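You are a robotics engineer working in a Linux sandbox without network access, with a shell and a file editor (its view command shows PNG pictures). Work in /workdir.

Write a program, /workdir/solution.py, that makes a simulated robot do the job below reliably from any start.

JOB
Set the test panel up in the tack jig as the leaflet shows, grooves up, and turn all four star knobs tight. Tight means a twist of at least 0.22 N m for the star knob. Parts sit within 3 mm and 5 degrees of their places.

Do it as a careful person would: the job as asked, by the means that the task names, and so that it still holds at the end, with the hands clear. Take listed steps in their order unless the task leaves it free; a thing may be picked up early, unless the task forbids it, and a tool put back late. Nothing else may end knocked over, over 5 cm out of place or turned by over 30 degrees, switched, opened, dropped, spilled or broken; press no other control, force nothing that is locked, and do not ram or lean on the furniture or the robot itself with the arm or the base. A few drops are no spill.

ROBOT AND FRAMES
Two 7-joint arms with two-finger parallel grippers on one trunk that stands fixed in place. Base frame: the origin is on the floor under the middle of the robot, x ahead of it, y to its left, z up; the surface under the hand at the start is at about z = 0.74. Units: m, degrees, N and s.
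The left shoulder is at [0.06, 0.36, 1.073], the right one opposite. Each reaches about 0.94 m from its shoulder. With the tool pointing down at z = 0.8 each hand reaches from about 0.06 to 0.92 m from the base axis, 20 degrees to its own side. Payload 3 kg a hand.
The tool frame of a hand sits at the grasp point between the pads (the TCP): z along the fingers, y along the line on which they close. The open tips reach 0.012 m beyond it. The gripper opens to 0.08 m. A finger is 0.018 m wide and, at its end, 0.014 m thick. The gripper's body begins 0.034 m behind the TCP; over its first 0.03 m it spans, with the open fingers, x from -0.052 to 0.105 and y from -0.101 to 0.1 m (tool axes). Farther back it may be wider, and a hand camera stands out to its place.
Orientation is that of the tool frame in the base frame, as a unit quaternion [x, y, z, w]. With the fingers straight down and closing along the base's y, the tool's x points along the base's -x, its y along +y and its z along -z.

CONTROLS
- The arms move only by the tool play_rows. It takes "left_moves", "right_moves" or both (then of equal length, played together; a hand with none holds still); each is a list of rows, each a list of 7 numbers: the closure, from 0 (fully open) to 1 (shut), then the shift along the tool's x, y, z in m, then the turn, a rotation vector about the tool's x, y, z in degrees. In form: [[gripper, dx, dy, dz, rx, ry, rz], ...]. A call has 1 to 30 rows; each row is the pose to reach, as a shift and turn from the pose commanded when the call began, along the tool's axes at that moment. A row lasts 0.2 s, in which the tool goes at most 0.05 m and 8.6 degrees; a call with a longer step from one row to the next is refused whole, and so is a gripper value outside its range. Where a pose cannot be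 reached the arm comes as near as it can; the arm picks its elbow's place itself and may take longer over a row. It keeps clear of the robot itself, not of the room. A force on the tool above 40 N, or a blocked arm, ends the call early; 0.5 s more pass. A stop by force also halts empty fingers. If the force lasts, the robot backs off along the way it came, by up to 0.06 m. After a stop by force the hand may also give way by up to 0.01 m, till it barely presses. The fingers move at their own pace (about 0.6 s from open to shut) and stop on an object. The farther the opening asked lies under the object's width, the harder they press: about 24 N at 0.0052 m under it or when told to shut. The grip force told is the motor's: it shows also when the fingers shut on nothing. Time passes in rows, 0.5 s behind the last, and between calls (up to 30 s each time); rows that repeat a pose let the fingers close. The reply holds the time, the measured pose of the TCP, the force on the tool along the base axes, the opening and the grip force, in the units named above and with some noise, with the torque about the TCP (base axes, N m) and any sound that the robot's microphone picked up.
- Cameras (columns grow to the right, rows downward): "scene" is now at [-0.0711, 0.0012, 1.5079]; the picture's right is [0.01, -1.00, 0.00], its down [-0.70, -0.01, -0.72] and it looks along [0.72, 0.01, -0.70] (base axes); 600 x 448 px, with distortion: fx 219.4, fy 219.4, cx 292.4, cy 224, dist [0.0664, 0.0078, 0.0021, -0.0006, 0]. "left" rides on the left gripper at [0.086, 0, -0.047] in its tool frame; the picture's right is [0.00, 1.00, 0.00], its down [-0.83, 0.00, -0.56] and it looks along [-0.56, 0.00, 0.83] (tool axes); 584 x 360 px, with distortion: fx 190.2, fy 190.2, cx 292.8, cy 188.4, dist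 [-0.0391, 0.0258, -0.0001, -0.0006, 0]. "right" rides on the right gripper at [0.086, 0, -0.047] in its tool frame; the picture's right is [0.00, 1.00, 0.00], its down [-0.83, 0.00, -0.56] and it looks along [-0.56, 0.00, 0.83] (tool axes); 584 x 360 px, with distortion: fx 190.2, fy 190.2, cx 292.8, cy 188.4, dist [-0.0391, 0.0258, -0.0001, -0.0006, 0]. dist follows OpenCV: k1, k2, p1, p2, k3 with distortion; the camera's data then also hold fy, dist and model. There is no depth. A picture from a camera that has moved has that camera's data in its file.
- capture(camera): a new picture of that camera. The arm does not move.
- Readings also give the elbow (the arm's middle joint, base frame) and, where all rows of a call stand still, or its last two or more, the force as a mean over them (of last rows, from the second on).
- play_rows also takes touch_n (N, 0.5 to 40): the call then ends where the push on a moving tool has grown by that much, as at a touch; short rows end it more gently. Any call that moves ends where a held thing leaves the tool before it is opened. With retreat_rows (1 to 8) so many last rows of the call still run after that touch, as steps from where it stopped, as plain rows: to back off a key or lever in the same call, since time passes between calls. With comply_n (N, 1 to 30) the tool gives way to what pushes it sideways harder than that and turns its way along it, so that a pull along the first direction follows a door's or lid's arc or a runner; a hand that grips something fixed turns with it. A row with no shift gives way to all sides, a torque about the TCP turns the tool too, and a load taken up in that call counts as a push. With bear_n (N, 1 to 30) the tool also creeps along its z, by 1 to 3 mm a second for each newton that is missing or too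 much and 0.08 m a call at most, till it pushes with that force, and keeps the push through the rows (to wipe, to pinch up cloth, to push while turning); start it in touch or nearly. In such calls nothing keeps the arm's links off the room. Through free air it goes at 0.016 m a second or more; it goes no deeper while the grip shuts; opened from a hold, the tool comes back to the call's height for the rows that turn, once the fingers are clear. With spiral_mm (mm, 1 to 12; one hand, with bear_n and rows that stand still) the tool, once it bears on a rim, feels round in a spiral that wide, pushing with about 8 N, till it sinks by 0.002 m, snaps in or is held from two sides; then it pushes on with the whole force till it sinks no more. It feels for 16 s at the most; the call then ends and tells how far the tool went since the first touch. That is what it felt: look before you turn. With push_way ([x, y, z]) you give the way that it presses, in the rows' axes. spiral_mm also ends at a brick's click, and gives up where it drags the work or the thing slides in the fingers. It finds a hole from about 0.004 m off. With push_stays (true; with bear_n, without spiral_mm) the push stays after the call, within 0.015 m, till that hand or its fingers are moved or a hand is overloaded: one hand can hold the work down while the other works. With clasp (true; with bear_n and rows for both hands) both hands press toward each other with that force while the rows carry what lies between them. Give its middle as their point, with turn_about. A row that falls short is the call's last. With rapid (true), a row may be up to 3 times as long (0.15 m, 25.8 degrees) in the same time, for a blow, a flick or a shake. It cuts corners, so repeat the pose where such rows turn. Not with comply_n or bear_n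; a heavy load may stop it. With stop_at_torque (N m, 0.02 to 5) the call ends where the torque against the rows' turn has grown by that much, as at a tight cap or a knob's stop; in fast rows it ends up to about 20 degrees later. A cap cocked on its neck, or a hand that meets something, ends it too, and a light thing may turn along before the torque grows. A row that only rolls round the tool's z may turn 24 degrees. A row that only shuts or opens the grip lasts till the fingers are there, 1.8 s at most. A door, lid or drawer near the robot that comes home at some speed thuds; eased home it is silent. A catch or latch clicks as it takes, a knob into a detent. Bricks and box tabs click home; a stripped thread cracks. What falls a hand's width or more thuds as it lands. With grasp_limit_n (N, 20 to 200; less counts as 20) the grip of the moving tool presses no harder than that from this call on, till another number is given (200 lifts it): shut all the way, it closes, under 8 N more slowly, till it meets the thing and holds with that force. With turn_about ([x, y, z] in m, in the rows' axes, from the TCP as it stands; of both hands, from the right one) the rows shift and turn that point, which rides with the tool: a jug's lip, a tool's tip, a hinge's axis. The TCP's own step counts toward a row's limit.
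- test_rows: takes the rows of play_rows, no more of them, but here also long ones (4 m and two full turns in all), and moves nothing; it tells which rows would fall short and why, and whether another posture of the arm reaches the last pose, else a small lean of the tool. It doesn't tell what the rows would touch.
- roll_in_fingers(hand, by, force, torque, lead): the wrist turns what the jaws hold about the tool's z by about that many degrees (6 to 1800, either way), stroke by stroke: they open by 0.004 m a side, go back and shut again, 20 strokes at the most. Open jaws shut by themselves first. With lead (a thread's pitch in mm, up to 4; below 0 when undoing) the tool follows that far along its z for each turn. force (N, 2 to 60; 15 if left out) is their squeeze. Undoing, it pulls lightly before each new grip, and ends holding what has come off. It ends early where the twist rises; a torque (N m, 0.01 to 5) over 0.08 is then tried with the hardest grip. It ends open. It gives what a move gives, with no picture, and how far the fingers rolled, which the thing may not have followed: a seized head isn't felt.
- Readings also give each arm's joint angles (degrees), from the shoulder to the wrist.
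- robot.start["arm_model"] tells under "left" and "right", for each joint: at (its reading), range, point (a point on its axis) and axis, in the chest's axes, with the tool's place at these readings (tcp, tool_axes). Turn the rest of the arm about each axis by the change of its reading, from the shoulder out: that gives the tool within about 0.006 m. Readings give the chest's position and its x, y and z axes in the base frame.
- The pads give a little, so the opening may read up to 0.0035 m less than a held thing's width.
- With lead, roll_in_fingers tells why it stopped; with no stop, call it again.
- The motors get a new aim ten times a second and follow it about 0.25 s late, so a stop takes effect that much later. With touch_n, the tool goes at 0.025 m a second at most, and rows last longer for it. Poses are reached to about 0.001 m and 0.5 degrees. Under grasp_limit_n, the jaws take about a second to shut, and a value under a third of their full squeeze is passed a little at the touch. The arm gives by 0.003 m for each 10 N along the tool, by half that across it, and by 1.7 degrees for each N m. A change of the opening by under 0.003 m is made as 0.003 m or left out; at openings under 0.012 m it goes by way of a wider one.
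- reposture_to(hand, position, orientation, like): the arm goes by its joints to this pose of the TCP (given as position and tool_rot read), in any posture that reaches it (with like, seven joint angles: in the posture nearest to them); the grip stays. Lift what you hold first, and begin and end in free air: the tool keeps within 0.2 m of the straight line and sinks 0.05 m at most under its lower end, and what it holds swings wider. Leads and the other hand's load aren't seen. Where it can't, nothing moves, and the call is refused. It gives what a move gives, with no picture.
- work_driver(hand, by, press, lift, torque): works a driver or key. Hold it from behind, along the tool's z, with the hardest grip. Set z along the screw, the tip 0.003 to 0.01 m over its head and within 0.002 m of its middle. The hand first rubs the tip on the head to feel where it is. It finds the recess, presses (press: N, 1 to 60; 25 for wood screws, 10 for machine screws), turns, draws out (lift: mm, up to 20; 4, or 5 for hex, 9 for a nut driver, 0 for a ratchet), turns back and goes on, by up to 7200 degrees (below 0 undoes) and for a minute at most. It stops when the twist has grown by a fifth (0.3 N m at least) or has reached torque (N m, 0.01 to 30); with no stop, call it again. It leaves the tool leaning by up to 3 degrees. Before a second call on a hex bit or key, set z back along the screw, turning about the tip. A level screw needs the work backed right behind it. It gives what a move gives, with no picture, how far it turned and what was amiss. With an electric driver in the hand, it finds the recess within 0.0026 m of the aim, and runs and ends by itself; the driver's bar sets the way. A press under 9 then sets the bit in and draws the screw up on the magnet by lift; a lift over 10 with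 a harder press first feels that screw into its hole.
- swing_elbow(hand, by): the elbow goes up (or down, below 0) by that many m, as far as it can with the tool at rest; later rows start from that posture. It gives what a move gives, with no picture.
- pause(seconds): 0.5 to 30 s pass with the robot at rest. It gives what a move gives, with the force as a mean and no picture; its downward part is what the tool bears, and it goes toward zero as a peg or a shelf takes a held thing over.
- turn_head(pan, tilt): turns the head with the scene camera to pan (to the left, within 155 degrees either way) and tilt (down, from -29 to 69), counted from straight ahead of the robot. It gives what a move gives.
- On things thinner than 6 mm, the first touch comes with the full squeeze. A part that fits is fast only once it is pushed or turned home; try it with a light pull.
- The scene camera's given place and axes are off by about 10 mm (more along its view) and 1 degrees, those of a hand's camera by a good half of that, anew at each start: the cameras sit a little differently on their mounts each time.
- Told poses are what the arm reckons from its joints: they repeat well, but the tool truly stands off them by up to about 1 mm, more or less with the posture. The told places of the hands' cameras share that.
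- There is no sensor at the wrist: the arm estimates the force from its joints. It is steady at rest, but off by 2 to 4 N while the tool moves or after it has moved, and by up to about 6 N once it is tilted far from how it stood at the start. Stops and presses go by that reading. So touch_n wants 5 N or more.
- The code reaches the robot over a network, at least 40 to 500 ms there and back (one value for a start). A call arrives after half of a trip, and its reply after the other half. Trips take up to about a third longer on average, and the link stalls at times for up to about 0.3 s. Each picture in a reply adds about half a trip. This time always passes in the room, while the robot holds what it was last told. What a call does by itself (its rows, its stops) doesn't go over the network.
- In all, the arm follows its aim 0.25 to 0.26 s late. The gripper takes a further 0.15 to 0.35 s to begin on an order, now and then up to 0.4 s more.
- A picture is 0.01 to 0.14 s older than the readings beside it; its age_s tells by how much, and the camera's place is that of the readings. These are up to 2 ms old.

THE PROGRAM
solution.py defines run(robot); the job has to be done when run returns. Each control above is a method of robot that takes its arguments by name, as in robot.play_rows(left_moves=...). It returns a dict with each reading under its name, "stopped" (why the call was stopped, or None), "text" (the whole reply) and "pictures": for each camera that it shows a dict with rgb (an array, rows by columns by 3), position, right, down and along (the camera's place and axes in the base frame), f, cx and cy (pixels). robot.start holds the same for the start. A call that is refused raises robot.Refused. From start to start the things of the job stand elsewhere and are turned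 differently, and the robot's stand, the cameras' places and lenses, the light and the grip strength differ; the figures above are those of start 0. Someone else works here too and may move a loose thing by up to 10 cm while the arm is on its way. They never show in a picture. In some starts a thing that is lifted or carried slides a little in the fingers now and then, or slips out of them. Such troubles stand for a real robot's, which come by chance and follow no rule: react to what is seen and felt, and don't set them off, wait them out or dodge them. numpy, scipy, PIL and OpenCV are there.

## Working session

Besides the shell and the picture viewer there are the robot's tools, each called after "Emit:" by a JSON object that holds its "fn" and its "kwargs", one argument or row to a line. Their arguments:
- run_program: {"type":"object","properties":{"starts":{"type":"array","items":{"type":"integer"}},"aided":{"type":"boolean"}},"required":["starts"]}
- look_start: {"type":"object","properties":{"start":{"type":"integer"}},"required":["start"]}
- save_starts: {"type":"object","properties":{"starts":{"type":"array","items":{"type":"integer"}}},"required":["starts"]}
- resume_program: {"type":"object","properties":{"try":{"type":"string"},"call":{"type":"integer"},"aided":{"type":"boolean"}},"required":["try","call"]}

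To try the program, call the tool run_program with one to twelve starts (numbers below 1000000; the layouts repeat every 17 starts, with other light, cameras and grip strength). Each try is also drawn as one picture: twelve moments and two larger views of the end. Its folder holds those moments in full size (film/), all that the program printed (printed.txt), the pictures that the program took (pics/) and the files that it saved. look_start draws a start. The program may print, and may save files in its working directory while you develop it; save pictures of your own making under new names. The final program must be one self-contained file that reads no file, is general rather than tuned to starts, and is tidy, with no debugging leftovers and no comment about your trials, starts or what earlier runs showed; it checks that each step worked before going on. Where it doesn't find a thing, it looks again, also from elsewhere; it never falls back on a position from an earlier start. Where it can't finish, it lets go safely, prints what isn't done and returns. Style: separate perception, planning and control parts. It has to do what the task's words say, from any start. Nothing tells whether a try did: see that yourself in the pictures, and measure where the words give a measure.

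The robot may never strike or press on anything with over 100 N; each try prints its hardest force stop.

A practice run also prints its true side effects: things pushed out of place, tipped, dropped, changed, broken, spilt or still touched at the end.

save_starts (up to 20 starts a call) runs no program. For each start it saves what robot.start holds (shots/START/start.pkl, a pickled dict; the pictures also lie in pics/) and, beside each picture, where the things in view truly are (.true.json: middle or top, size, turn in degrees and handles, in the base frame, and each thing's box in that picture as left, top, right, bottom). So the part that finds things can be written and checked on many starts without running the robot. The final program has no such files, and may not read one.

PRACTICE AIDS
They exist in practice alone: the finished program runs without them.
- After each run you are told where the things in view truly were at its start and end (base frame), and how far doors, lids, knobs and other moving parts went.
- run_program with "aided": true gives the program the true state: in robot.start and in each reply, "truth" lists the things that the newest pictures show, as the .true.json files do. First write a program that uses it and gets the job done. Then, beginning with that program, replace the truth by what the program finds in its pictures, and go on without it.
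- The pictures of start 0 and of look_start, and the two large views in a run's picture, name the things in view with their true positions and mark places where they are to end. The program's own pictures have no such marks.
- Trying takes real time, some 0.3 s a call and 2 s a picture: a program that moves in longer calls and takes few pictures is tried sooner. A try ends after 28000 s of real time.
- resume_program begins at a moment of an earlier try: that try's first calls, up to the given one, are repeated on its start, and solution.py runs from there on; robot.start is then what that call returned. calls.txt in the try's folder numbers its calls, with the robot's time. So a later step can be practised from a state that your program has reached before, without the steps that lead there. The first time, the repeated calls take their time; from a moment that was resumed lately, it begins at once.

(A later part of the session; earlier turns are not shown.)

```bash
cd /workdir/dev; wc -l hdr.py src/*.py x_dev.py x_exp.py build.py; cat hdr.py build.py; cat src/10_geometry.py src/20_models.py
```

```text
     9 hdr.py
   254 src/10_geometry.py
   144 src/20_models.py
   203 src/30_edges.py
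   250 src/40_finding.py
   253 src/45_search.py
    73 src/50_reach.py
   322 src/52_plan.py
    76 src/60_arm.py
   299 src/70_work.py
    84 x_dev.py
    49 x_exp.py
     7 build.py
  2023 total
import itertools
from dataclasses import dataclass, field
from functools import cached_property, lru_cache

import cv2
import numpy as np
from scipy.ndimage import minimum_filter1d
from scipy.spatial import ConvexHull
from scipy.spatial.transform import Rotation
import sys,glob,os
here=os.path.dirname(os.path.abspath(__file__))
parts=[open(here+'/doc.py').read().rstrip()+'\n\n' if os.path.exists(here+'/doc.py') else '',open(here+'/hdr.py').read().rstrip()]
s=parts[0]+parts[1]
for f in sorted(glob.glob(here+'/src/*.py'))+sys.argv[1:]: s+='\n\n\n'+open(f).read().strip()
open('/workdir/solution.py','w').write(s+'\n')
compile(s,'solution.py','exec')
# ======================================================================
# Geometry: poses, cameras and solid models
# ======================================================================

UP = np.array([0.0, 0.0, 1.0])


def unit(v):
    v = np.asarray(v, float)
    return v / np.maximum(np.linalg.norm(v, axis=-1, keepdims=True), 1e-12)


def spread_on_sphere(count):
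    z, angle = np.linspace(-1, 1, 2 * count + 1)[1::2], np.arange(count) * np.pi * (3 - 5 ** 0.5)
    return np.column_stack([np.sqrt(1 - z * z) * np.cos(angle), np.sqrt(1 - z * z) * np.sin(angle), z])


BEARINGS = spread_on_sphere(300)


def turn(axis, degrees):
    return Rotation.from_rotvec(unit(axis) * np.radians(degrees)).as_matrix()


def wrap(degrees, period=360.0):
    return (degrees + period / 2) % period - period / 2


class Pose:
    """A rigid placement: rotation matrix R and position p."""

    def __init__(self, p=(0, 0, 0), R=None):
        self.p = np.array(p, float)
        self.R = np.eye(3) if R is None else np.array(R, float)

    @staticmethod
    def flat(x, y, z, yaw=0.0):
        return Pose((x, y, z), turn(UP, yaw))

    @staticmethod
    def twist(v):
        return Pose(v[:3], Rotation.from_rotvec(v[3:]).as_matrix())

    def __matmul__(self, other):
        return Pose(self.p + self.R @ other.p, self.R @ other.R)

    def __call__(self, points):
        return np.asarray(points, float) @ self.R.T + self.p

    def inv(self):
        return Pose(-self.R.T @ self.p, self.R.T)

    def shifted(self, by):
        return Pose(self.p + by, self.R)

    def raised(self, by):
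        return Pose(self.p + UP * by, self.R)

    def turned(self, axis, degrees, about=None):
        about = self.p if about is None else np.asarray(about, float)
        R = turn(axis, degrees)
        return Pose(about + R @ (self.p - about), R @ self.R)

    def angle_to(self, other):
        return float(np.degrees(Rotation.from_matrix(self.R.T @ other.R).magnitude()))

    def toward(self, other, share):
        rotvec = Rotation.from_matrix(self.R.T @ other.R).as_rotvec() * share
        return Pose(self.p + (other.p - self.p) * share, self.R @ Rotation.from_rotvec(rotvec).as_matrix())

    @property
    def yaw(self):
        return float(np.degrees(np.arctan2(self.R[1, 0] - self.R[0, 1], self.R[0, 0] + self.R[1, 1])))

    @property
    def tilt(self):
        return float(np.degrees(np.arccos(np.clip(self.R[2, 2], -1, 1))))


class Lens:
    """Pinhole projection with OpenCV's distortion, in the camera's own axes."""

    def __init__(self, picture):
        self.f = np.array([picture["f"], picture.get("fy", picture["f"])], float)
        self.c = np.array([picture["cx"], picture["cy"]], float)
        self.dist = np.array(picture.get("dist", np.zeros(5)), float)

    def project(self, q):
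        depth = np.maximum(q[..., 2], 1e-3)
        x, y = np.clip(q[..., 0] / depth, -3, 3), np.clip(q[..., 1] / depth, -3, 3)
        k1, k2, p1, p2, k3 = self.dist
        r2 = x * x + y * y
        radial = 1 + r2 * (k1 + r2 * (k2 + r2 * k3))
        u = x * radial + 2 * p1 * x * y + p2 * (r2 + 2 * x * x)
        v = y * radial + p1 * (r2 + 2 * y * y) + 2 * p2 * x * y
        return np.stack([u, v], -1) * self.f + self.c

    def rays(self, pixels):
        K = np.array([[self.f[0], 0, self.c[0]], [0, self.f[1], self.c[1]], [0, 0, 1]])
        stop = (cv2.TERM_CRITERIA_COUNT | cv2.TERM_CRITERIA_EPS, 30, 1e-6)
        xy = cv2.undistortPointsIter(np.asarray(pixels, float).reshape(-1, 1, 2), K, self.dist, None, None, stop)
        return np.column_stack([xy.reshape(-1, 2), np.ones(len(xy))])


class Convex:
    """A convex solid: its corners, face planes (n.x + d <= 0 inside) and edges."""

    def __init__(self, corners, tag=""):
        self.corners = np.array(corners, float)
        self.tag = tag
        hull = ConvexHull(self.corners)
        planes, face_of = [], []
        for plane in hull.equations:
            same = [i for i, known in enumerate(planes) if known[:3] @ plane[:3] > 1 - 1e-8]
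            if not same:
                planes.append(plane)
            face_of.append(same[0] if same else len(planes) - 1)
        self.planes = np.array(planes)
        self.edges = []
        for a, (simplex, neighbours) in enumerate(zip(hull.simplices, hull.neighbors)):
            for k, b in enumerate(neighbours):
                if a < b and face_of[a] != face_of[b]:
                    self.edges.append((*np.delete(simplex, k), face_of[a], face_of[b]))
        self.centre = (self.corners.min(0) + self.corners.max(0)) / 2
        self.extent = np.ptp(self.corners, axis=0) / 2
        self.radius = np.linalg.norm(self.corners - self.centre, axis=1).max()

    def distance(self, points):
        """Signed distance to the nearest face plane: below zero inside."""
        return (points @ self.planes[:, :3].T + self.planes[:, 3]).max(-1)

    def entry(self, eye, ways, grow=0.0):
        """Where the rays eye + t * way enter the solid; inf for those that miss it."""
        start = self.planes[:, :3] @ eye + self.planes[:, 3] - grow
        slope = ways @ self.planes[:, :3].T
        slope[np.abs(slope) < 1e-12] = 1e-12
        t = -start / slope
        first = np.where(slope < 0, t, -np.inf).max(1)
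        last = np.where(slope > 0, t, np.inf).min(1)
        return np.where((first < last) & (last > 0), first, np.inf)


def box(x, y, z, tag=""):
    return Convex([(a, b, c) for a in x for b in y for c in z], tag)


def extrusion(profile, half_length, tag=""):
    """A convex x-z profile drawn out along y."""
    return Convex([(x, y, z) for x, z in profile for y in (-half_length, half_length)], tag)


def lathe(rings, at=(0, 0), sides=20, tag=""):
    """A convex body of revolution about a vertical axis, from (radius, z) rings."""
    angles = np.arange(sides) * 2 * np.pi / sides
    return Convex([(at[0] + r * np.cos(a), at[1] + r * np.sin(a), z) for r, z in rings for a in angles], tag)


class Model:
    """A union of convex solids, with points sampled on the edges that a camera can see."""

    def __init__(self, solids, holes=(), spacing=0.003):
        self.solids, self.spacing = solids, spacing
        self.corners = np.vstack([s.corners for s in solids])
        self.radius = np.linalg.norm(self.corners, axis=1).max()
        rows = []
        for index, solid in enumerate(solids):
            for i, j, fa, fb in solid.edges:
                a, b = solid.corners[i], solid.corners[j]
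                na, nb = solid.planes[fa, :3], solid.planes[fb, :3]
                if na[2] < nb[2]:
                    na, nb = nb, na
                count = max(1, int(np.linalg.norm(b - a) / spacing))
                for t in (np.arange(count) + 0.5) / count:
                    rows.append((*(a + (b - a) * t), *unit(b - a), *na, *nb, index))
        rows = np.array(rows)
        rows = rows[~self._at_joint(rows)]
        for x, y, z, radius, facing in holes:
            for a in np.arange(16) * np.pi / 8:
                out = np.array([np.cos(a), np.sin(a), 0])
                rows = np.vstack([rows, (*((x, y, z) + radius * out), *np.cross(UP, out), *(UP * facing), *-out, -1)])
        self.points, self.tangents = rows[:, 0:3], rows[:, 3:6]
        self.upper, self.lower = rows[:, 6:9], rows[:, 9:12]
        self.tags = np.array([solids[int(i)].tag if i >= 0 else "hole" for i in rows[:, 12]])
        self.sharp = (self.upper * self.lower).sum(1) < np.cos(np.radians(32))

    def _at_joint(self, rows):
        """Edge points where one solid merely meets another."""
        points, na, nb = rows[:, 0:3], rows[:, 6:9], rows[:, 9:12]
        joint = np.zeros(len(rows), bool)
        for index, solid in enumerate(self.solids):
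            for out, along in ((na, nb), (nb, na)):
                inward = unit(along - out * (along * out).sum(1, keepdims=True))
                joint |= (solid.distance(points + 1e-4 * (out - inward)) < 0) & (rows[:, 12] != index)
        return joint

    @cached_property
    def skin(self):
        """Points and outward normals spread over the outer faces."""
        rows = []
        for solid in self.solids:
            for plane in solid.planes:
                normal = plane[:3]
                a = unit(np.cross(normal, UP if abs(normal[2]) < 0.9 else (0, 1, 0)))
                axes = np.array([a, np.cross(normal, a)])
                flat = solid.corners[np.abs(solid.corners @ normal + plane[3]) < 1e-7] @ axes.T
                low, size = flat.min(0), np.ptp(flat, axis=0)
                steps = [low[k] + size[k] * (np.arange(n) + 0.5) / n for k, n in enumerate(np.ceil(size / 0.004))]
                points = np.stack(np.meshgrid(*steps), -1).reshape(-1, 2) @ axes - normal * plane[3]
                points = points[(solid.distance(points) < 1e-7) & (self.distance(points + 1e-4 * normal) > 0)]
                rows.append(np.hstack([points, np.tile(normal, (len(points), 1))]))
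        rows = np.vstack(rows)
        return rows[:, :3], rows[:, 3:]

    @cached_property
    def cloud(self):
        return np.vstack([self.skin[0], self.corners, self.points[self.sharp]])

    def distance(self, points):
        return np.min([s.distance(points) for s in self.solids], axis=0)

    def ranges(self, pose, eye, ways, grow=0.0):
        """How far these rays from the eye go till they meet the model; inf for those that miss it."""
        eye, ways = pose.inv()(eye), ways @ pose.R
        reach = np.full(len(ways), np.inf)
        in_line = np.flatnonzero(eye @ eye - (ways @ eye) ** 2 < (self.radius + 2 * abs(grow)) ** 2)
        ways = ways[in_line]
        for solid in self.solids if len(in_line) else ():
            offset = solid.centre - eye
            near = offset @ offset - (ways @ offset) ** 2 < (solid.radius + 2 * abs(grow)) ** 2
            if near.any():
                reach[in_line[near]] = np.minimum(reach[in_line[near]], solid.entry(eye, ways[near], grow))
        return reach

    def hides(self, pose, eye, points, grow=0.0):
        """Which of the points lie behind this model, seen from the eye."""
        return self.ranges(pose, eye, unit(points - eye), grow) < np.linalg.norm(points - eye, axis=1) - 0.0006

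    @cached_property
    def aspects(self):
        """For each of the BEARINGS: an even sample of the edge points seen from there, and the length that each stands for."""
        samples, lengths = [], []
        for bearing in BEARINGS:
            upper, lower = self.upper @ bearing, self.lower @ bearing
            index = np.flatnonzero((upper * lower < 0) | (self.sharp & (np.maximum(upper, lower) > 0)))
            index = index[~self.hides(Pose(), bearing * 10, self.points[index])]
            samples.append(np.random.default_rng(0).permutation(np.resize(np.random.default_rng(1).permutation(index), 160)))
            lengths.append(len(index) * self.spacing)
        return np.array(samples), np.array(lengths)

    @cached_property
    def skin_aspects(self):
        """For each of the BEARINGS: which points of the skin are seen from there."""
        points, normals = self.skin
        return np.array([(normals @ bearing > 0.2) & ~self.hides(Pose(), bearing * 10, points) for bearing in BEARINGS])
# ======================================================================
# What the things are like
# ======================================================================
# The jig's frame lies in the middle of the plate's top, x across the planks and y along them.
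# A part's frame lies in the middle of its foot, with the axes it has in the jig.

MM = 0.001
SIGNS = (-1, 1)
PLATE_THICKNESS = 0.020
STUD_X, STUD_Y, STUD_TOP = 0.0615, 0.100, 0.075
HOLE_X, HOLE_Y = 0.0845, 0.050
RACK_FLOOR = 0.004


def mm(*values):
    return np.array(values, float) * MM


def jig_model():
    solids = [box(mm(-110, 110), mm(-140, 140), (-PLATE_THICKNESS, 0), "plate")]
    holes = []
    for a in SIGNS:
        solids.append(box(a * mm(58, 70), mm(-75, 75), mm(0, 15), "rail"))
        solids.append(box(mm(-40.5, 40.5), a * mm(111.5, 116.5), mm(0, 5), "frame"))
        solids.append(box(mm(-40.5, 40.5), a * mm(75.5, 80.5), mm(0, 5), "frame"))
        solids.append(box(mm(-8.5, 8.5), a * mm(80.5, 111.5), mm(0, 5), "frame"))
        for b in SIGNS:
            solids.append(box(b * mm(35.5, 40.5), a * mm(80.5, 111.5), mm(0, 5), "frame"))
            solids.append(box(b * mm(36.5, 40.5), a * mm(50, 75.5), mm(0, 5), "frame"))
            solids.append(box(b * mm(13.5, 17.5), a * mm(50, 75.5), mm(0, 5), "frame"))
            stud = [(0.004, 0), (0.004, STUD_TOP - MM), (0.003, STUD_TOP)]
            solids.append(lathe(stud, (b * STUD_X, a * STUD_Y), 12, "stud"))
            holes.append((b * HOLE_X, a * HOLE_Y, 0, 0.008, 1))
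    return Model(solids, holes)


def backing_model():
    shoulders = [extrusion(mm((s * 9, 13), (s * 9, 15), (s * 3, 15), (s * 2, 13)), 0.075) for s in SIGNS]
    return Model([box(mm(-9, 9), mm(-75, 75), mm(0, 13))] + shoulders)


def tab_model():
    halves = [extrusion(mm((0, 0), (s * 13, 0), (s * 13, 37), (s * 2.5, 37), (0, 34.5)), 0.015) for s in SIGNS]
    return Model(halves, spacing=0.002)


def middle_model():
    deck = mm((-22, 11), (22, 11), (22, 20), (20, 22), (-20, 22), (-22, 20))
    return Model([box(mm(-27, 27), mm(-80, 80), mm(0, 11)), extrusion(deck, 0.080)])


def sill_model():
    deck = mm((-25, 11), (25, 11), (25, 22), (-23, 22), (-25, 20))
    return Model([box(mm(-20, 25), mm(-80, 80), mm(0, 11)), extrusion(deck, 0.080),
                  box(mm(3, 25), mm(-80, 80), mm(22, 38))])


def pin_model():
    return Model([lathe(mm((6.5, 0), (7.5, 1), (7.5, 16))), lathe(mm((11, 16), (11, 48.8), (8.8, 51)))], spacing=0.002)


def clamp_model():
    holes = [(0, s * STUD_Y, z, 0.0047, facing) for s in SIGNS for z, facing in ((0.012, 1), (0, -1))]
    return Model([box(mm(-11, 11), mm(-115, 115), mm(0, 12))], holes)


def knob_model():
    lobe = mm((0, 0), (12.6, -7.25), (18.6, -3.0), (20, -1.2), (20, 1.2), (18.6, 3.0), (12.6, 7.25))
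    corners = np.array([(x * k, y * k, z) for x, y in lobe for k, z in ((1, 0.012), (1, 0.0248), (0.94, 0.026))])
    lobes = [Convex(corners @ turn(UP, angle).T) for angle in range(0, 360, 60)]
    return Model(lobes + [lathe(mm((9, 0), (9, 12)), tag="hub")], spacing=0.002)


def rack_model():
    return Model([box(mm(-20, 20), mm(-100, 100), mm(0, 20))])


@lru_cache(maxsize=None)
def gripper_model(opening, with_camera=True):
    """The hand in its tool frame, at this opening."""
    half = opening / 2
    solids = [Convex([mm(s * x, t * 103, z) for s in SIGNS for t in SIGNS for x, z in ((20, -34), (30, -100))], "body"),
              box(mm(-53, -28), mm(-16, 16), mm(-80, -44), "body")]
    if with_camera:
        housing = ((74, -57), (94, -46), (108, -66), (88, -80))
        solids.append(Convex([mm(x, t * 15, z) for t in SIGNS for x, z in housing], "body"))
    for s in SIGNS:
        solids.append(box(mm(-9, 9), (s * half, s * (half + 0.0145)), mm(-7, 12), "finger"))
        shank = ((5, -5), (14.5, -5), (27, -22), (27, -34), (8, -34))
        solids.append(Convex([(x, s * (half + y * MM), z * MM) for x in mm(-10.5, 10.5) for y, z in shank], "finger"))
    return Model(solids, spacing=0.004)


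@dataclass(eq=False)
class Kind:
    """A sort of part: its shape and colour, and the turn about its z that leaves it looking the same."""
    name: str
    model: Model
    colour: str
    period: float

    @cached_property
    def height(self):
        return self.model.corners[:, 2].max()

    @cached_property
    def half(self):
        return self.model.corners[:, :2].max(0)

    @cached_property
    def middle(self):
        return np.array([0, 0, self.height / 2])

    @cached_property
    def is_long(self):
        return self.model.corners[:, 1].max() > 0.05

    @cached_property
    def symmetries(self):
        return [Pose.flat(0, 0, 0, angle) for angle in np.arange(0, 360, self.period)]

    @cached_property
    def rests(self):
        """The poses in which the part lies still on a level top at z = 0, with its middle over the origin."""
        poses, centroid = [], self.model.skin[0].mean(0)
        for axis in {"run-off tab": "xy", "stop pin": "x", "star knob": "x"}.get(self.name, "y"):
            turns = Rotation.from_euler(axis, np.arange(360)[:, None], degrees=True).as_matrix()
            heights = -((self.model.corners - centroid) @ turns[:, 2].T).min(0)
            for angle in np.flatnonzero(heights == minimum_filter1d(heights, 25, mode="wrap")):
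                pose = Pose(UP * heights[angle] - turns[angle] @ centroid, turns[angle])
                if not any((pose @ s).R[2] @ other.R[2] > 0.99 for other in poses for s in self.symmetries):
                    poses.append(pose)
        return poses


JIG = Kind("jig", jig_model(), "dark", 180)
BACKING = Kind("backing bar", backing_model(), "copper", 180)
TAB = Kind("run-off tab", tab_model(), "metal", 180)
MIDDLE = Kind("middle plank", middle_model(), "metal", 180)
SILL = Kind("sill plank", sill_model(), "metal", 360)
PIN = Kind("stop pin", pin_model(), "metal", 18)
CLAMP = Kind("clamp bar", clamp_model(), "blue", 180)
KNOB = Kind("star knob", knob_model(), "black", 60)
RACK = Kind("pin rack", rack_model(), "yellow", 180)
```

```bash
cd /workdir/dev; cat src/50_reach.py src/52_plan.py
```

```text
# ======================================================================
# Planning: what an arm can reach
# ======================================================================

MAX_OPENING = 0.08
POINTING_DOWN = np.diag([-1.0, 1.0, -1.0])


def reading_pose(reply, side):
    return Pose(reply[side + "_position"], Rotation.from_quat(reply[side + "_tool_rot"]).as_matrix())


def hand_pose(position, yaw=0.0, lean=0.0):
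    """The tool pointing down, turned about the vertical, then leant about its closing line toward its camera."""
    return Pose(position, turn(UP, yaw) @ turn((0, 1, 0), -lean) @ POINTING_DOWN)


class Reach:
    """The limits of one arm: how far its wrist gets from its shoulder, and how far its hand turns."""

    ARM_LENGTH, LEAST_SPARE = 0.7194, 0.006
    WRIST_BEHIND_TOOL, WRIST_OFF_AXIS = 0.207, 0.088
    ROLL_RANGE = (-200.0, 114.0)

    def __init__(self, start, side):
        self.shoulder = np.array(start["chest position"]) + start["arm_model"][side]["point"][0]
        self.sign = 1 if side == "left" else -1

    def wrist(self, pose):
        """From the shoulder to the middle of the wrist."""
        axis = pose.R[:, 2]
        offset = pose.p - self.WRIST_BEHIND_TOOL * axis - self.shoulder
        return offset - self.WRIST_OFF_AXIS * unit(offset - axis * (offset @ axis))

    def spare(self, pose):
        """Metres by which the arm is short of its full stretch."""
        return self.ARM_LENGTH - float(np.linalg.norm(self.wrist(pose)))

    def roll(self, pose):
        """About what the last joint reads at this pose, with the elbow up."""
        x, y, _ = (unit(self.wrist(pose)) - 0.5 * UP) @ pose.R
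        centre = np.mean(self.ROLL_RANGE)
        return centre + wrap(-self.sign * np.degrees(np.arctan2(y, -x)) - centre)

    def split(self, pose):
        """The tool's orientation as a swing away from straight down and a yaw within the wrist's range."""
        axis = np.cross(-UP, pose.R[:, 2])
        swing = unit(axis) * np.arctan2(np.linalg.norm(axis), -pose.R[2, 2])
        yaw = Pose(R=Rotation.from_rotvec(-swing).as_matrix() @ pose.R @ POINTING_DOWN).yaw
        x, y, _ = self.wrist(pose)
        about = self.sign * self.roll(pose) + np.degrees(np.arctan2(y, x))
        return swing, about + wrap(yaw - about)

    def allows(self, pose):
        return self.spare(pose) > self.LEAST_SPARE and self.ROLL_RANGE[0] < self.roll(pose) < self.ROLL_RANGE[1]

    def blend(self, start, goal, shares):
        """Poses at these shares of the straight way, with the hand turning the way its wrist allows."""
        (swing_a, yaw_a), (swing_b, yaw_b) = self.split(start), self.split(goal)
        return [Pose(start.p + (goal.p - start.p) * t,
                     Rotation.from_rotvec(swing_a + (swing_b - swing_a) * t).as_matrix()
                     @ turn(UP, yaw_a + (yaw_b - yaw_a) * t) @ POINTING_DOWN) for t in shares]

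    def turning(self, start, goal):
        (swing_a, yaw_a), (swing_b, yaw_b) = self.split(start), self.split(goal)
        return abs(yaw_b - yaw_a) + np.degrees(np.linalg.norm(swing_b - swing_a))

    def between(self, start, goal, step=0.04):
        """The rows of the straight way, easing in and out."""
        length = max(np.linalg.norm(goal.p - start.p) / step, self.turning(start, goal) / 7.5)
        count = int(np.ceil(length)) + 2 if length > 1 else 1
        pace = np.minimum(np.minimum(np.arange(1, count + 1), np.arange(count, 0, -1)) / 3, 1)
        return self.blend(start, goal, np.cumsum(pace) / pace.sum())
# ======================================================================
# Planning: the leaflet's steps, grips and clear ways
# ======================================================================

@dataclass(eq=False)
class Slot:
    """A part's place in the jig. It first meets the jig or its neighbours `entry` metres above that place."""
    kind: Kind
    place: Pose
    entry: float
    name: str


def leaflet():
    """The steps in their order; within a step, the places that the right arm can't reach come first."""
    depths, ends = {1: "far", -1: "near"}, {1: "left", -1: "right"}
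    corners = [(a, b, f"{depths[a]} {ends[b]}") for b in (1, -1) for a in (1, -1)]
    return [
        [Slot(BACKING, Pose((a * 0.027, 0, 0)), 0.005, depths[a]) for a in (1, -1)],
        [Slot(TAB, Pose((a * 0.022, b * 0.096, 0)), 0.005, name) for a, b, name in corners],
        [Slot(MIDDLE, Pose((0, 0, 0.015)), 0.022, "")],
        [Slot(SILL, Pose.flat(a * 0.0475, 0, 0.015, 90 - 90 * a), 0.022, depths[a]) for a in (-1, 1)],
        [Slot(PIN, Pose((a * HOLE_X, b * HOLE_Y, -0.016)), 0.016, name) for a, b, name in corners],
        [Slot(CLAMP, Pose((a * STUD_X, 0, 0.053)), 0.022, depths[a]) for a in (1, -1)],
        [Slot(KNOB, Pose((a * STUD_X, b * STUD_Y, 0.065)), 0.010, name) for a, b, name in corners],
    ]


@dataclass(eq=False)
class Grip:
    """A way to hold a part: the tool's pose in the part's frame, and the width between the pads."""
    tool: Pose
    width: float
    cost: float


def grip_at(kind, x, y, tip, top, yaw, lean, width, cost):
    """Pads closing along `yaw` on faces that end at height `top`, with their lowest corner at height `tip`."""
    sin, cos = np.sin(np.radians(lean)), np.cos(np.radians(lean))
    height = tip + 0.012 * cos + 0.009 * abs(sin)
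    patch = np.stack(np.meshgrid(np.linspace(-0.009, 0.009, 19), [0], np.linspace(-0.007, 0.012, 20)), -1).reshape(-1, 3)
    patch = hand_pose((0, 0, height), yaw, lean)(patch)
    centre = patch[patch[:, 2] < top].mean(0)
    tool = hand_pose((x - centre[0], y - centre[1], height), yaw, lean)
    part = tool.inv()(kind.model.cloud)
    gap = min(solid.distance(part).min() for solid in gripper_model(round(width, 3)).solids if solid.tag == "body")
    return Grip(tool, width, cost) if gap > 0.003 else None


@lru_cache(maxsize=None)
def grips(kind):
    """The grips worth trying on this kind of part. A lean below zero lifts the camera, which shows the work best."""
    if kind.is_long:
        x, tip, top, width = {BACKING: (0, 2.5, 15, 18), MIDDLE: (0, 2.5, 11, 54), SILL: (14, 24, 38, 22), CLAMP: (0, 2, 12, 22)}[kind]
        best = -22 if kind is CLAMP else -10
        rows = [(x, y, tip, top, yaw, lean, width, (y / 15) ** 2 + ((lean - best) / 20) ** 2)
                for y in (0, -10, 10, -20, 20) for lean in (18, 10, 0, -10, -16, -22, -28, -34)
                for yaw in ((90, -90) if kind is SILL else (90,))]
    elif kind is TAB:
        rows = [(0, 0, tip, 37, yaw, lean, width, ((tip - 22) / 8) ** 2 + ((lean + 10) / 20) ** 2)
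                for tip in (19, 22, 25, 28) for lean in (20, 10, 0, -10, -20) for yaw, width in ((0, 30), (90, 26))]
    elif kind is PIN:
        rows = [(x, 0, tip, 49, 0, lean, 22, ((tip - 35) / 5) ** 2 + ((lean + 10) / 25) ** 2 + (x / 3) ** 2)
                for tip in (35, 38, 41, 43, 45) for lean in (12, 0, -8, -14, -20, -24) for x in ((0, -1.5, -3) if lean < -10 else (0,))]
    else:
        rows = [(0, 0, 13, 26, 0, lean, 34, (lean / 15) ** 2) for lean in (0, -8, -14, -20, 8, 14)]
    made = [grip_at(kind, *mm(x, y, tip, top), yaw, lean, width * MM, cost) for x, y, tip, top, yaw, lean, width, cost in rows]
    return [grip for grip in made if grip]


@lru_cache(maxsize=None)
def presses(kind):
    """Ways to set both finger tips on the top of a long part, one behind the other along its length."""
    made = []
    for yaw, lean in itertools.product((0, 180), (0, -12, -24, -30, -35, -40, -44)):
        tool = hand_pose((0, 0, 0), yaw, lean)
        corner = tool((-0.009 if lean else 0, 0, 0.012))
        spot = np.array([0.014 if kind is SILL else 0.006 if kind is BACKING and lean else 0, 0, kind.height])
        made.append(Grip(tool.shifted(spot - corner), 0.06, (lean / 30) ** 2))
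    return made


class Obstacles:
    """The surfaces of the things on the table, as points."""

    def __init__(self, things, table_z):
        self.table_z = table_z
        self.points = np.vstack([thing.pose(thing.kind.model.cloud) for thing in things])
        self.points = self.points[self.points[:, 2] > table_z + 0.001]

    def near(self, point, radius):
        return self.points[np.linalg.norm(self.points[:, :2] - point[:2], axis=1) < radius]

    def clearance(self, tool, opening, points):
        """The least gap between the hand and the points; what lies lower than the finger tips doesn't count."""
        model = gripper_model(round(opening, 3))
        bottom = tool(model.corners)[:, 2].min()
        local = tool.inv()(points[points[:, 2] > bottom - 0.001])
        gaps = [0.05]
        for solid in model.solids:
            close = local[(np.abs(local - solid.centre) < solid.extent + 0.012).all(1)]
            gaps.append(solid.distance(close).min(initial=0.05) - (0.001 if solid.tag == "body" else 0))
        return min(gaps) if bottom > self.table_z else -1.0

    @cached_property
    def relief(self):
        """The greatest height within about a centimetre, on a grid of 5 mm."""
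        heights = np.full((300, 400), self.table_z, np.float32)
        np.maximum.at(heights, self.cell(self.points), self.points[:, 2])
        return cv2.dilate(heights, np.ones((5, 5)))

    @staticmethod
    def cell(points):
        return tuple(np.clip(((points[:, :2] + (0, 1)) / 0.005).astype(int), 0, (299, 399)).T)

    def route(self, reach, start, goal, body, detours=()):
        """Waypoints of the lowest way, straight or by one of the detours, on which the body clears everything."""
        count = int(np.linalg.norm(goal.p - start.p) / 0.007 + reach.turning(start, goal) / 5) + 3
        shares = np.linspace(0, 1, count)
        straight = reach.blend(start, goal, shares)
        turned = np.array([body @ tool.R.T for tool in straight])
        ways = []
        for via in [(start.p + goal.p) / 2, *detours]:
            first, second = (np.linalg.norm(via[:2] - end.p[:2]) + 1e-6 for end in (start, goal))
            bend = int(np.clip(round(count * first / (first + second)), 1, count - 2))
            spots = np.column_stack([np.interp(shares, shares[[0, bend, -1]], (start.p[k], via[k], goal.p[k])) for k in (0, 1)])
            below = self.relief[self.cell((turned[..., :2] + spots[:, None]).reshape(-1, 2))].reshape(count, -1)
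            heights = np.maximum((below - turned[..., 2]).max(1) + 0.012, [tool.p[2] for tool in straight])
            corners = taut_string(shares, heights)
            heights = np.interp(shares, shares[corners], heights[corners])
            tools = [Pose((*spots[i], heights[i]), straight[i].R) for i in sorted({*corners, bend if ways else 0})]
            if not ways or all(reach.allows(tool) for tool in tools):
                fall = heights + turned[..., 2].min(1) - self.table_z
                ways.append((fall.mean() * (first + second + 0.1) + 0.1 * fall.max() + 0.01 * bool(ways) * (first + second), tools))
        return min(ways, key=lambda way: way[0])[1]


def taut_string(xs, ys):
    """The indices of the points that a string drawn tight over all of them touches."""
    touched = []
    for i in range(len(xs)):
        while len(touched) > 1 and np.interp(xs[touched[-1]], (xs[touched[-2]], xs[i]), (ys[touched[-2]], ys[i])) > ys[touched[-1]] - 1e-6:
            touched.pop()
        touched.append(i)
    return touched


@dataclass(eq=False)
class Stand:
    """Where the tool stands to take or leave a part, and how wide it opens there."""
    part: Pose
    tool: Pose
    opening: float
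    cost: float


def best_stand(reach, grip, options, obstacles, gaps, rise):
    """The cheapest of the (part pose, cost) options at which the arm can hold this grip, and also `rise` above it."""
    best, points = None, None
    ranked = []
    for part, cost in options:
        tool = part @ grip.tool
        spare = min(reach.spare(tool), reach.spare(tool.raised(rise)))
        if spare > reach.LEAST_SPARE and reach.allows(tool):
            roll = reach.roll(tool) - np.mean(reach.ROLL_RANGE)
            ranked.append((cost + ramp(spare, 0.035, 0.006) ** 2 + 0.3 * (roll / 150) ** 4, part, tool))
    for cost, part, tool in sorted(ranked, key=lambda row: row[0]):
        if best and cost >= best.cost:
            break
        points = obstacles.near(part.p, 0.15) if points is None else points
        for gap in gaps:
            opening = min(grip.width + 2 * gap, MAX_OPENING)
            clearance = obstacles.clearance(tool, opening, points)
            total = cost + 2 * ramp(clearance, 0.006, 0.001) ** 2 + (gaps[0] - gap) * 100
            if clearance > 0.001 and (best is None or total < best.cost):
                best = Stand(part, tool, opening, total)
    return best


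@dataclass(eq=False)
class Transfer:
    side: str
    thing: Thing
    grip: Grip
    take: Stand
    leave: Stand

    @property
    def cost(self):
        return self.grip.cost + self.take.cost + self.leave.cost


@dataclass(eq=False)
class Drag:
    side: str
    thing: Thing
    press: Grip
    shifts: list


HOVER = 0.085
THREAD_TRAVEL = 0.0075
TAKING_GAPS = (0.008, 0.005, 0.003)


class Bench:
    """What is known of the table: the jig, the loose things and the parts that are in their slots."""

    def __init__(self, reaches, jig, outline):
        self.reaches, self.outline = reaches, outline
        self.jig = Thing(JIG, jig)
        self.table_z = jig.p[2] - PLATE_THICKNESS
        self.loose = []
        self.fitted = {}
        self.detours = jig([(x, y, 0) for x, y in itertools.product((-0.15, -0.1, 0, 0.1), (-0.16, -0.05, 0, 0.05, 0.16))
                            if x == -0.15 or abs(y) > 0.1])

    def things(self, without=None):
        return [thing for thing in (self.jig, *self.loose, *self.fitted.values()) if thing is not without]

    def bodies(self, without=None):
        return [thing.body for thing in self.things(without)]

    def obstacles(self, without=None):
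        return Obstacles(self.things(without), self.table_z)

    def slot_options(self, slot):
        """The (pose, cost) at which a part may be let go in its slot; a pin may slide the last of the way alone."""
        place = self.jig.pose @ slot.place
        if slot.kind is PIN:
            return [((place @ Pose.flat(0, 0, 0, half + extra)).raised(up), 300 * up + abs(extra) / 20)
                    for half in (0, 180) for extra in (0, -4, 4) for up in (0, 0.004, 0.008, 0.011)]
        place = place.raised(THREAD_TRAVEL) if slot.kind is KNOB else place
        return [(place @ symmetry, 0.0) for symmetry in slot.kind.symmetries]

    def knob_stand(self, slot):
        """The arm and its stand for turning a knob that is on its stud, as upright as its reach allows."""
        obstacles = self.obstacles(self.fitted[slot])
        options = [(self.jig.pose @ slot.place @ symmetry, 0.0) for symmetry in KNOB.symmetries]
        stands = [(grip, side, best_stand(reach, grip, options, obstacles, (0.009,), 0.05))
                  for grip in grips(KNOB) for side, reach in self.reaches.items()]
        return min((row for row in stands if row[2]), key=lambda row: 3 * row[0].cost + row[2].cost)[1:]

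    def transfers(self, things, options, sides=("left", "right")):
        """The best way for each arm to move each thing to one of the (pose, cost) options, cheapest first."""
        plans = []
        for thing in things:
            obstacles = self.obstacles(thing)
            poses = [(thing.pose @ symmetry, 0.0) for symmetry in thing.kind.symmetries]
            for side in sides:
                reach, best = self.reaches[side], None
                for grip in sorted(grips(thing.kind), key=lambda grip: grip.cost):
                    if best and grip.cost >= best.cost:
                        break
                    take = best_stand(reach, grip, poses, obstacles, TAKING_GAPS, HOVER)
                    leave = take and best_stand(reach, grip, options, obstacles, (0.0025,), 0.06)
                    if leave and (best is None or Transfer(side, thing, grip, take, leave).cost < best.cost):
                        best = Transfer(side, thing, grip, take, leave)
                plans += [best] if best else []
        return sorted(plans, key=lambda plan: plan.cost)

    def has_room(self, kind, pose, obstacles, gap):
        """Whether a part could stand at this pose, well on the table and this far from everything else."""
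        corners = pose([(a * kind.half[0], b * kind.half[1], 0) for a in SIGNS for b in SIGNS])
        if min(cv2.pointPolygonTest(self.outline, tuple(corner[:2]), True) for corner in corners) < 0.012:
            return False
        local = pose.inv()(obstacles.near(pose.p, 0.2))[:, :2]
        return not (np.abs(local) < kind.half + gap).all(1).any()

    def free_spots(self, thing, sides, count=3):
        """Free (pose, cost) on the table for this thing that these arms reach well, near the jig's front."""
        obstacles, front = self.obstacles(thing), self.jig.pose((-0.17, 0, -PLATE_THICKNESS))
        offsets = sorted(itertools.product(np.arange(-0.03, 0.25, 0.015), np.arange(-0.45, 0.46, 0.03)), key=lambda v: np.hypot(*v))
        spots = []
        for gap, offset in itertools.product((0.035, 0.02), offsets):
            pose = Pose(front + (*offset, 0), self.jig.pose.R)
            reached = all(self.reaches[side].spare(hand_pose(pose.p + UP * 0.02)) > 0.03 for side in sides)
            if reached and self.has_room(thing.kind, pose, obstacles, gap):
                spots.append(pose)
                if len(spots) == count:
                    break
        return spots

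    def relay(self, things, slot):
        """A move by one arm to a place from which the other arm can take the part on to its slot."""
        for thing in sorted(things, key=lambda thing: np.linalg.norm(thing.pose.p - self.jig.pose.p)):
            for spot in self.free_spots(thing, self.reaches):
                options = [(spot @ symmetry, 0.0) for symmetry in thing.kind.symmetries]
                first = self.transfers([thing], options)
                if first and self.could_go_on(thing, first[0].leave.part, slot):
                    return first[0]
        return None

    def could_go_on(self, thing, pose, slot):
        before, thing.pose = thing.pose, pose
        onward = self.transfers([thing], self.slot_options(slot))
        thing.pose = before
        return bool(onward)

    def drag(self, things):
        """A short slide over the table, lengthwise and then across, after which a long part is easy to grip."""
        slides = sorted(itertools.product(np.arange(-0.18, 0.181, 0.012), np.arange(-0.12, 0.121, 0.03)),
                        key=lambda v: abs(v[0]) + 1.5 * abs(v[1]))
        for limit, thing in itertools.product((0.3, 1.0, 2.5), things):
            obstacles = self.obstacles(thing)
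            side = min(self.reaches, key=lambda side: np.linalg.norm(self.reaches[side].shoulder - thing.pose.p))
            reach, grip = self.reaches[side], min(grips(thing.kind), key=lambda grip: grip.cost)
            for across, along in slides:
                shifts = [thing.pose.R @ (0, along, 0), thing.pose.R @ (across, along, 0)]
                goal = thing.pose.shifted(shifts[1])
                options = [(goal @ symmetry, 0.0) for symmetry in thing.kind.symmetries]
                stand = best_stand(reach, grip, options, obstacles, TAKING_GAPS[:1], HOVER)
                if stand is None or stand.cost > limit or np.linalg.norm(shifts[1]) < 0.01:
                    continue
                way = [shifts[0] * t for t in np.linspace(0, 1, 5)] + [shifts[0] + (shifts[1] - shifts[0]) * t for t in np.linspace(0, 1, 12)]
                if not all(self.has_room(thing.kind, thing.pose.shifted(v), obstacles, min(0.006, np.linalg.norm(v) / 3 - 0.002)) for v in way):
                    continue
                for press in sorted(presses(thing.kind), key=lambda press: press.cost):
                    stands = (best_stand(reach, press, [(thing.pose.shifted(v), 0.0)], obstacles, (0.0,), 0.05) for v in way)
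                    if all(stand and stand.cost < 2.5 for stand in stands):
                        return Drag(side, thing, press, shifts)
        return None
```

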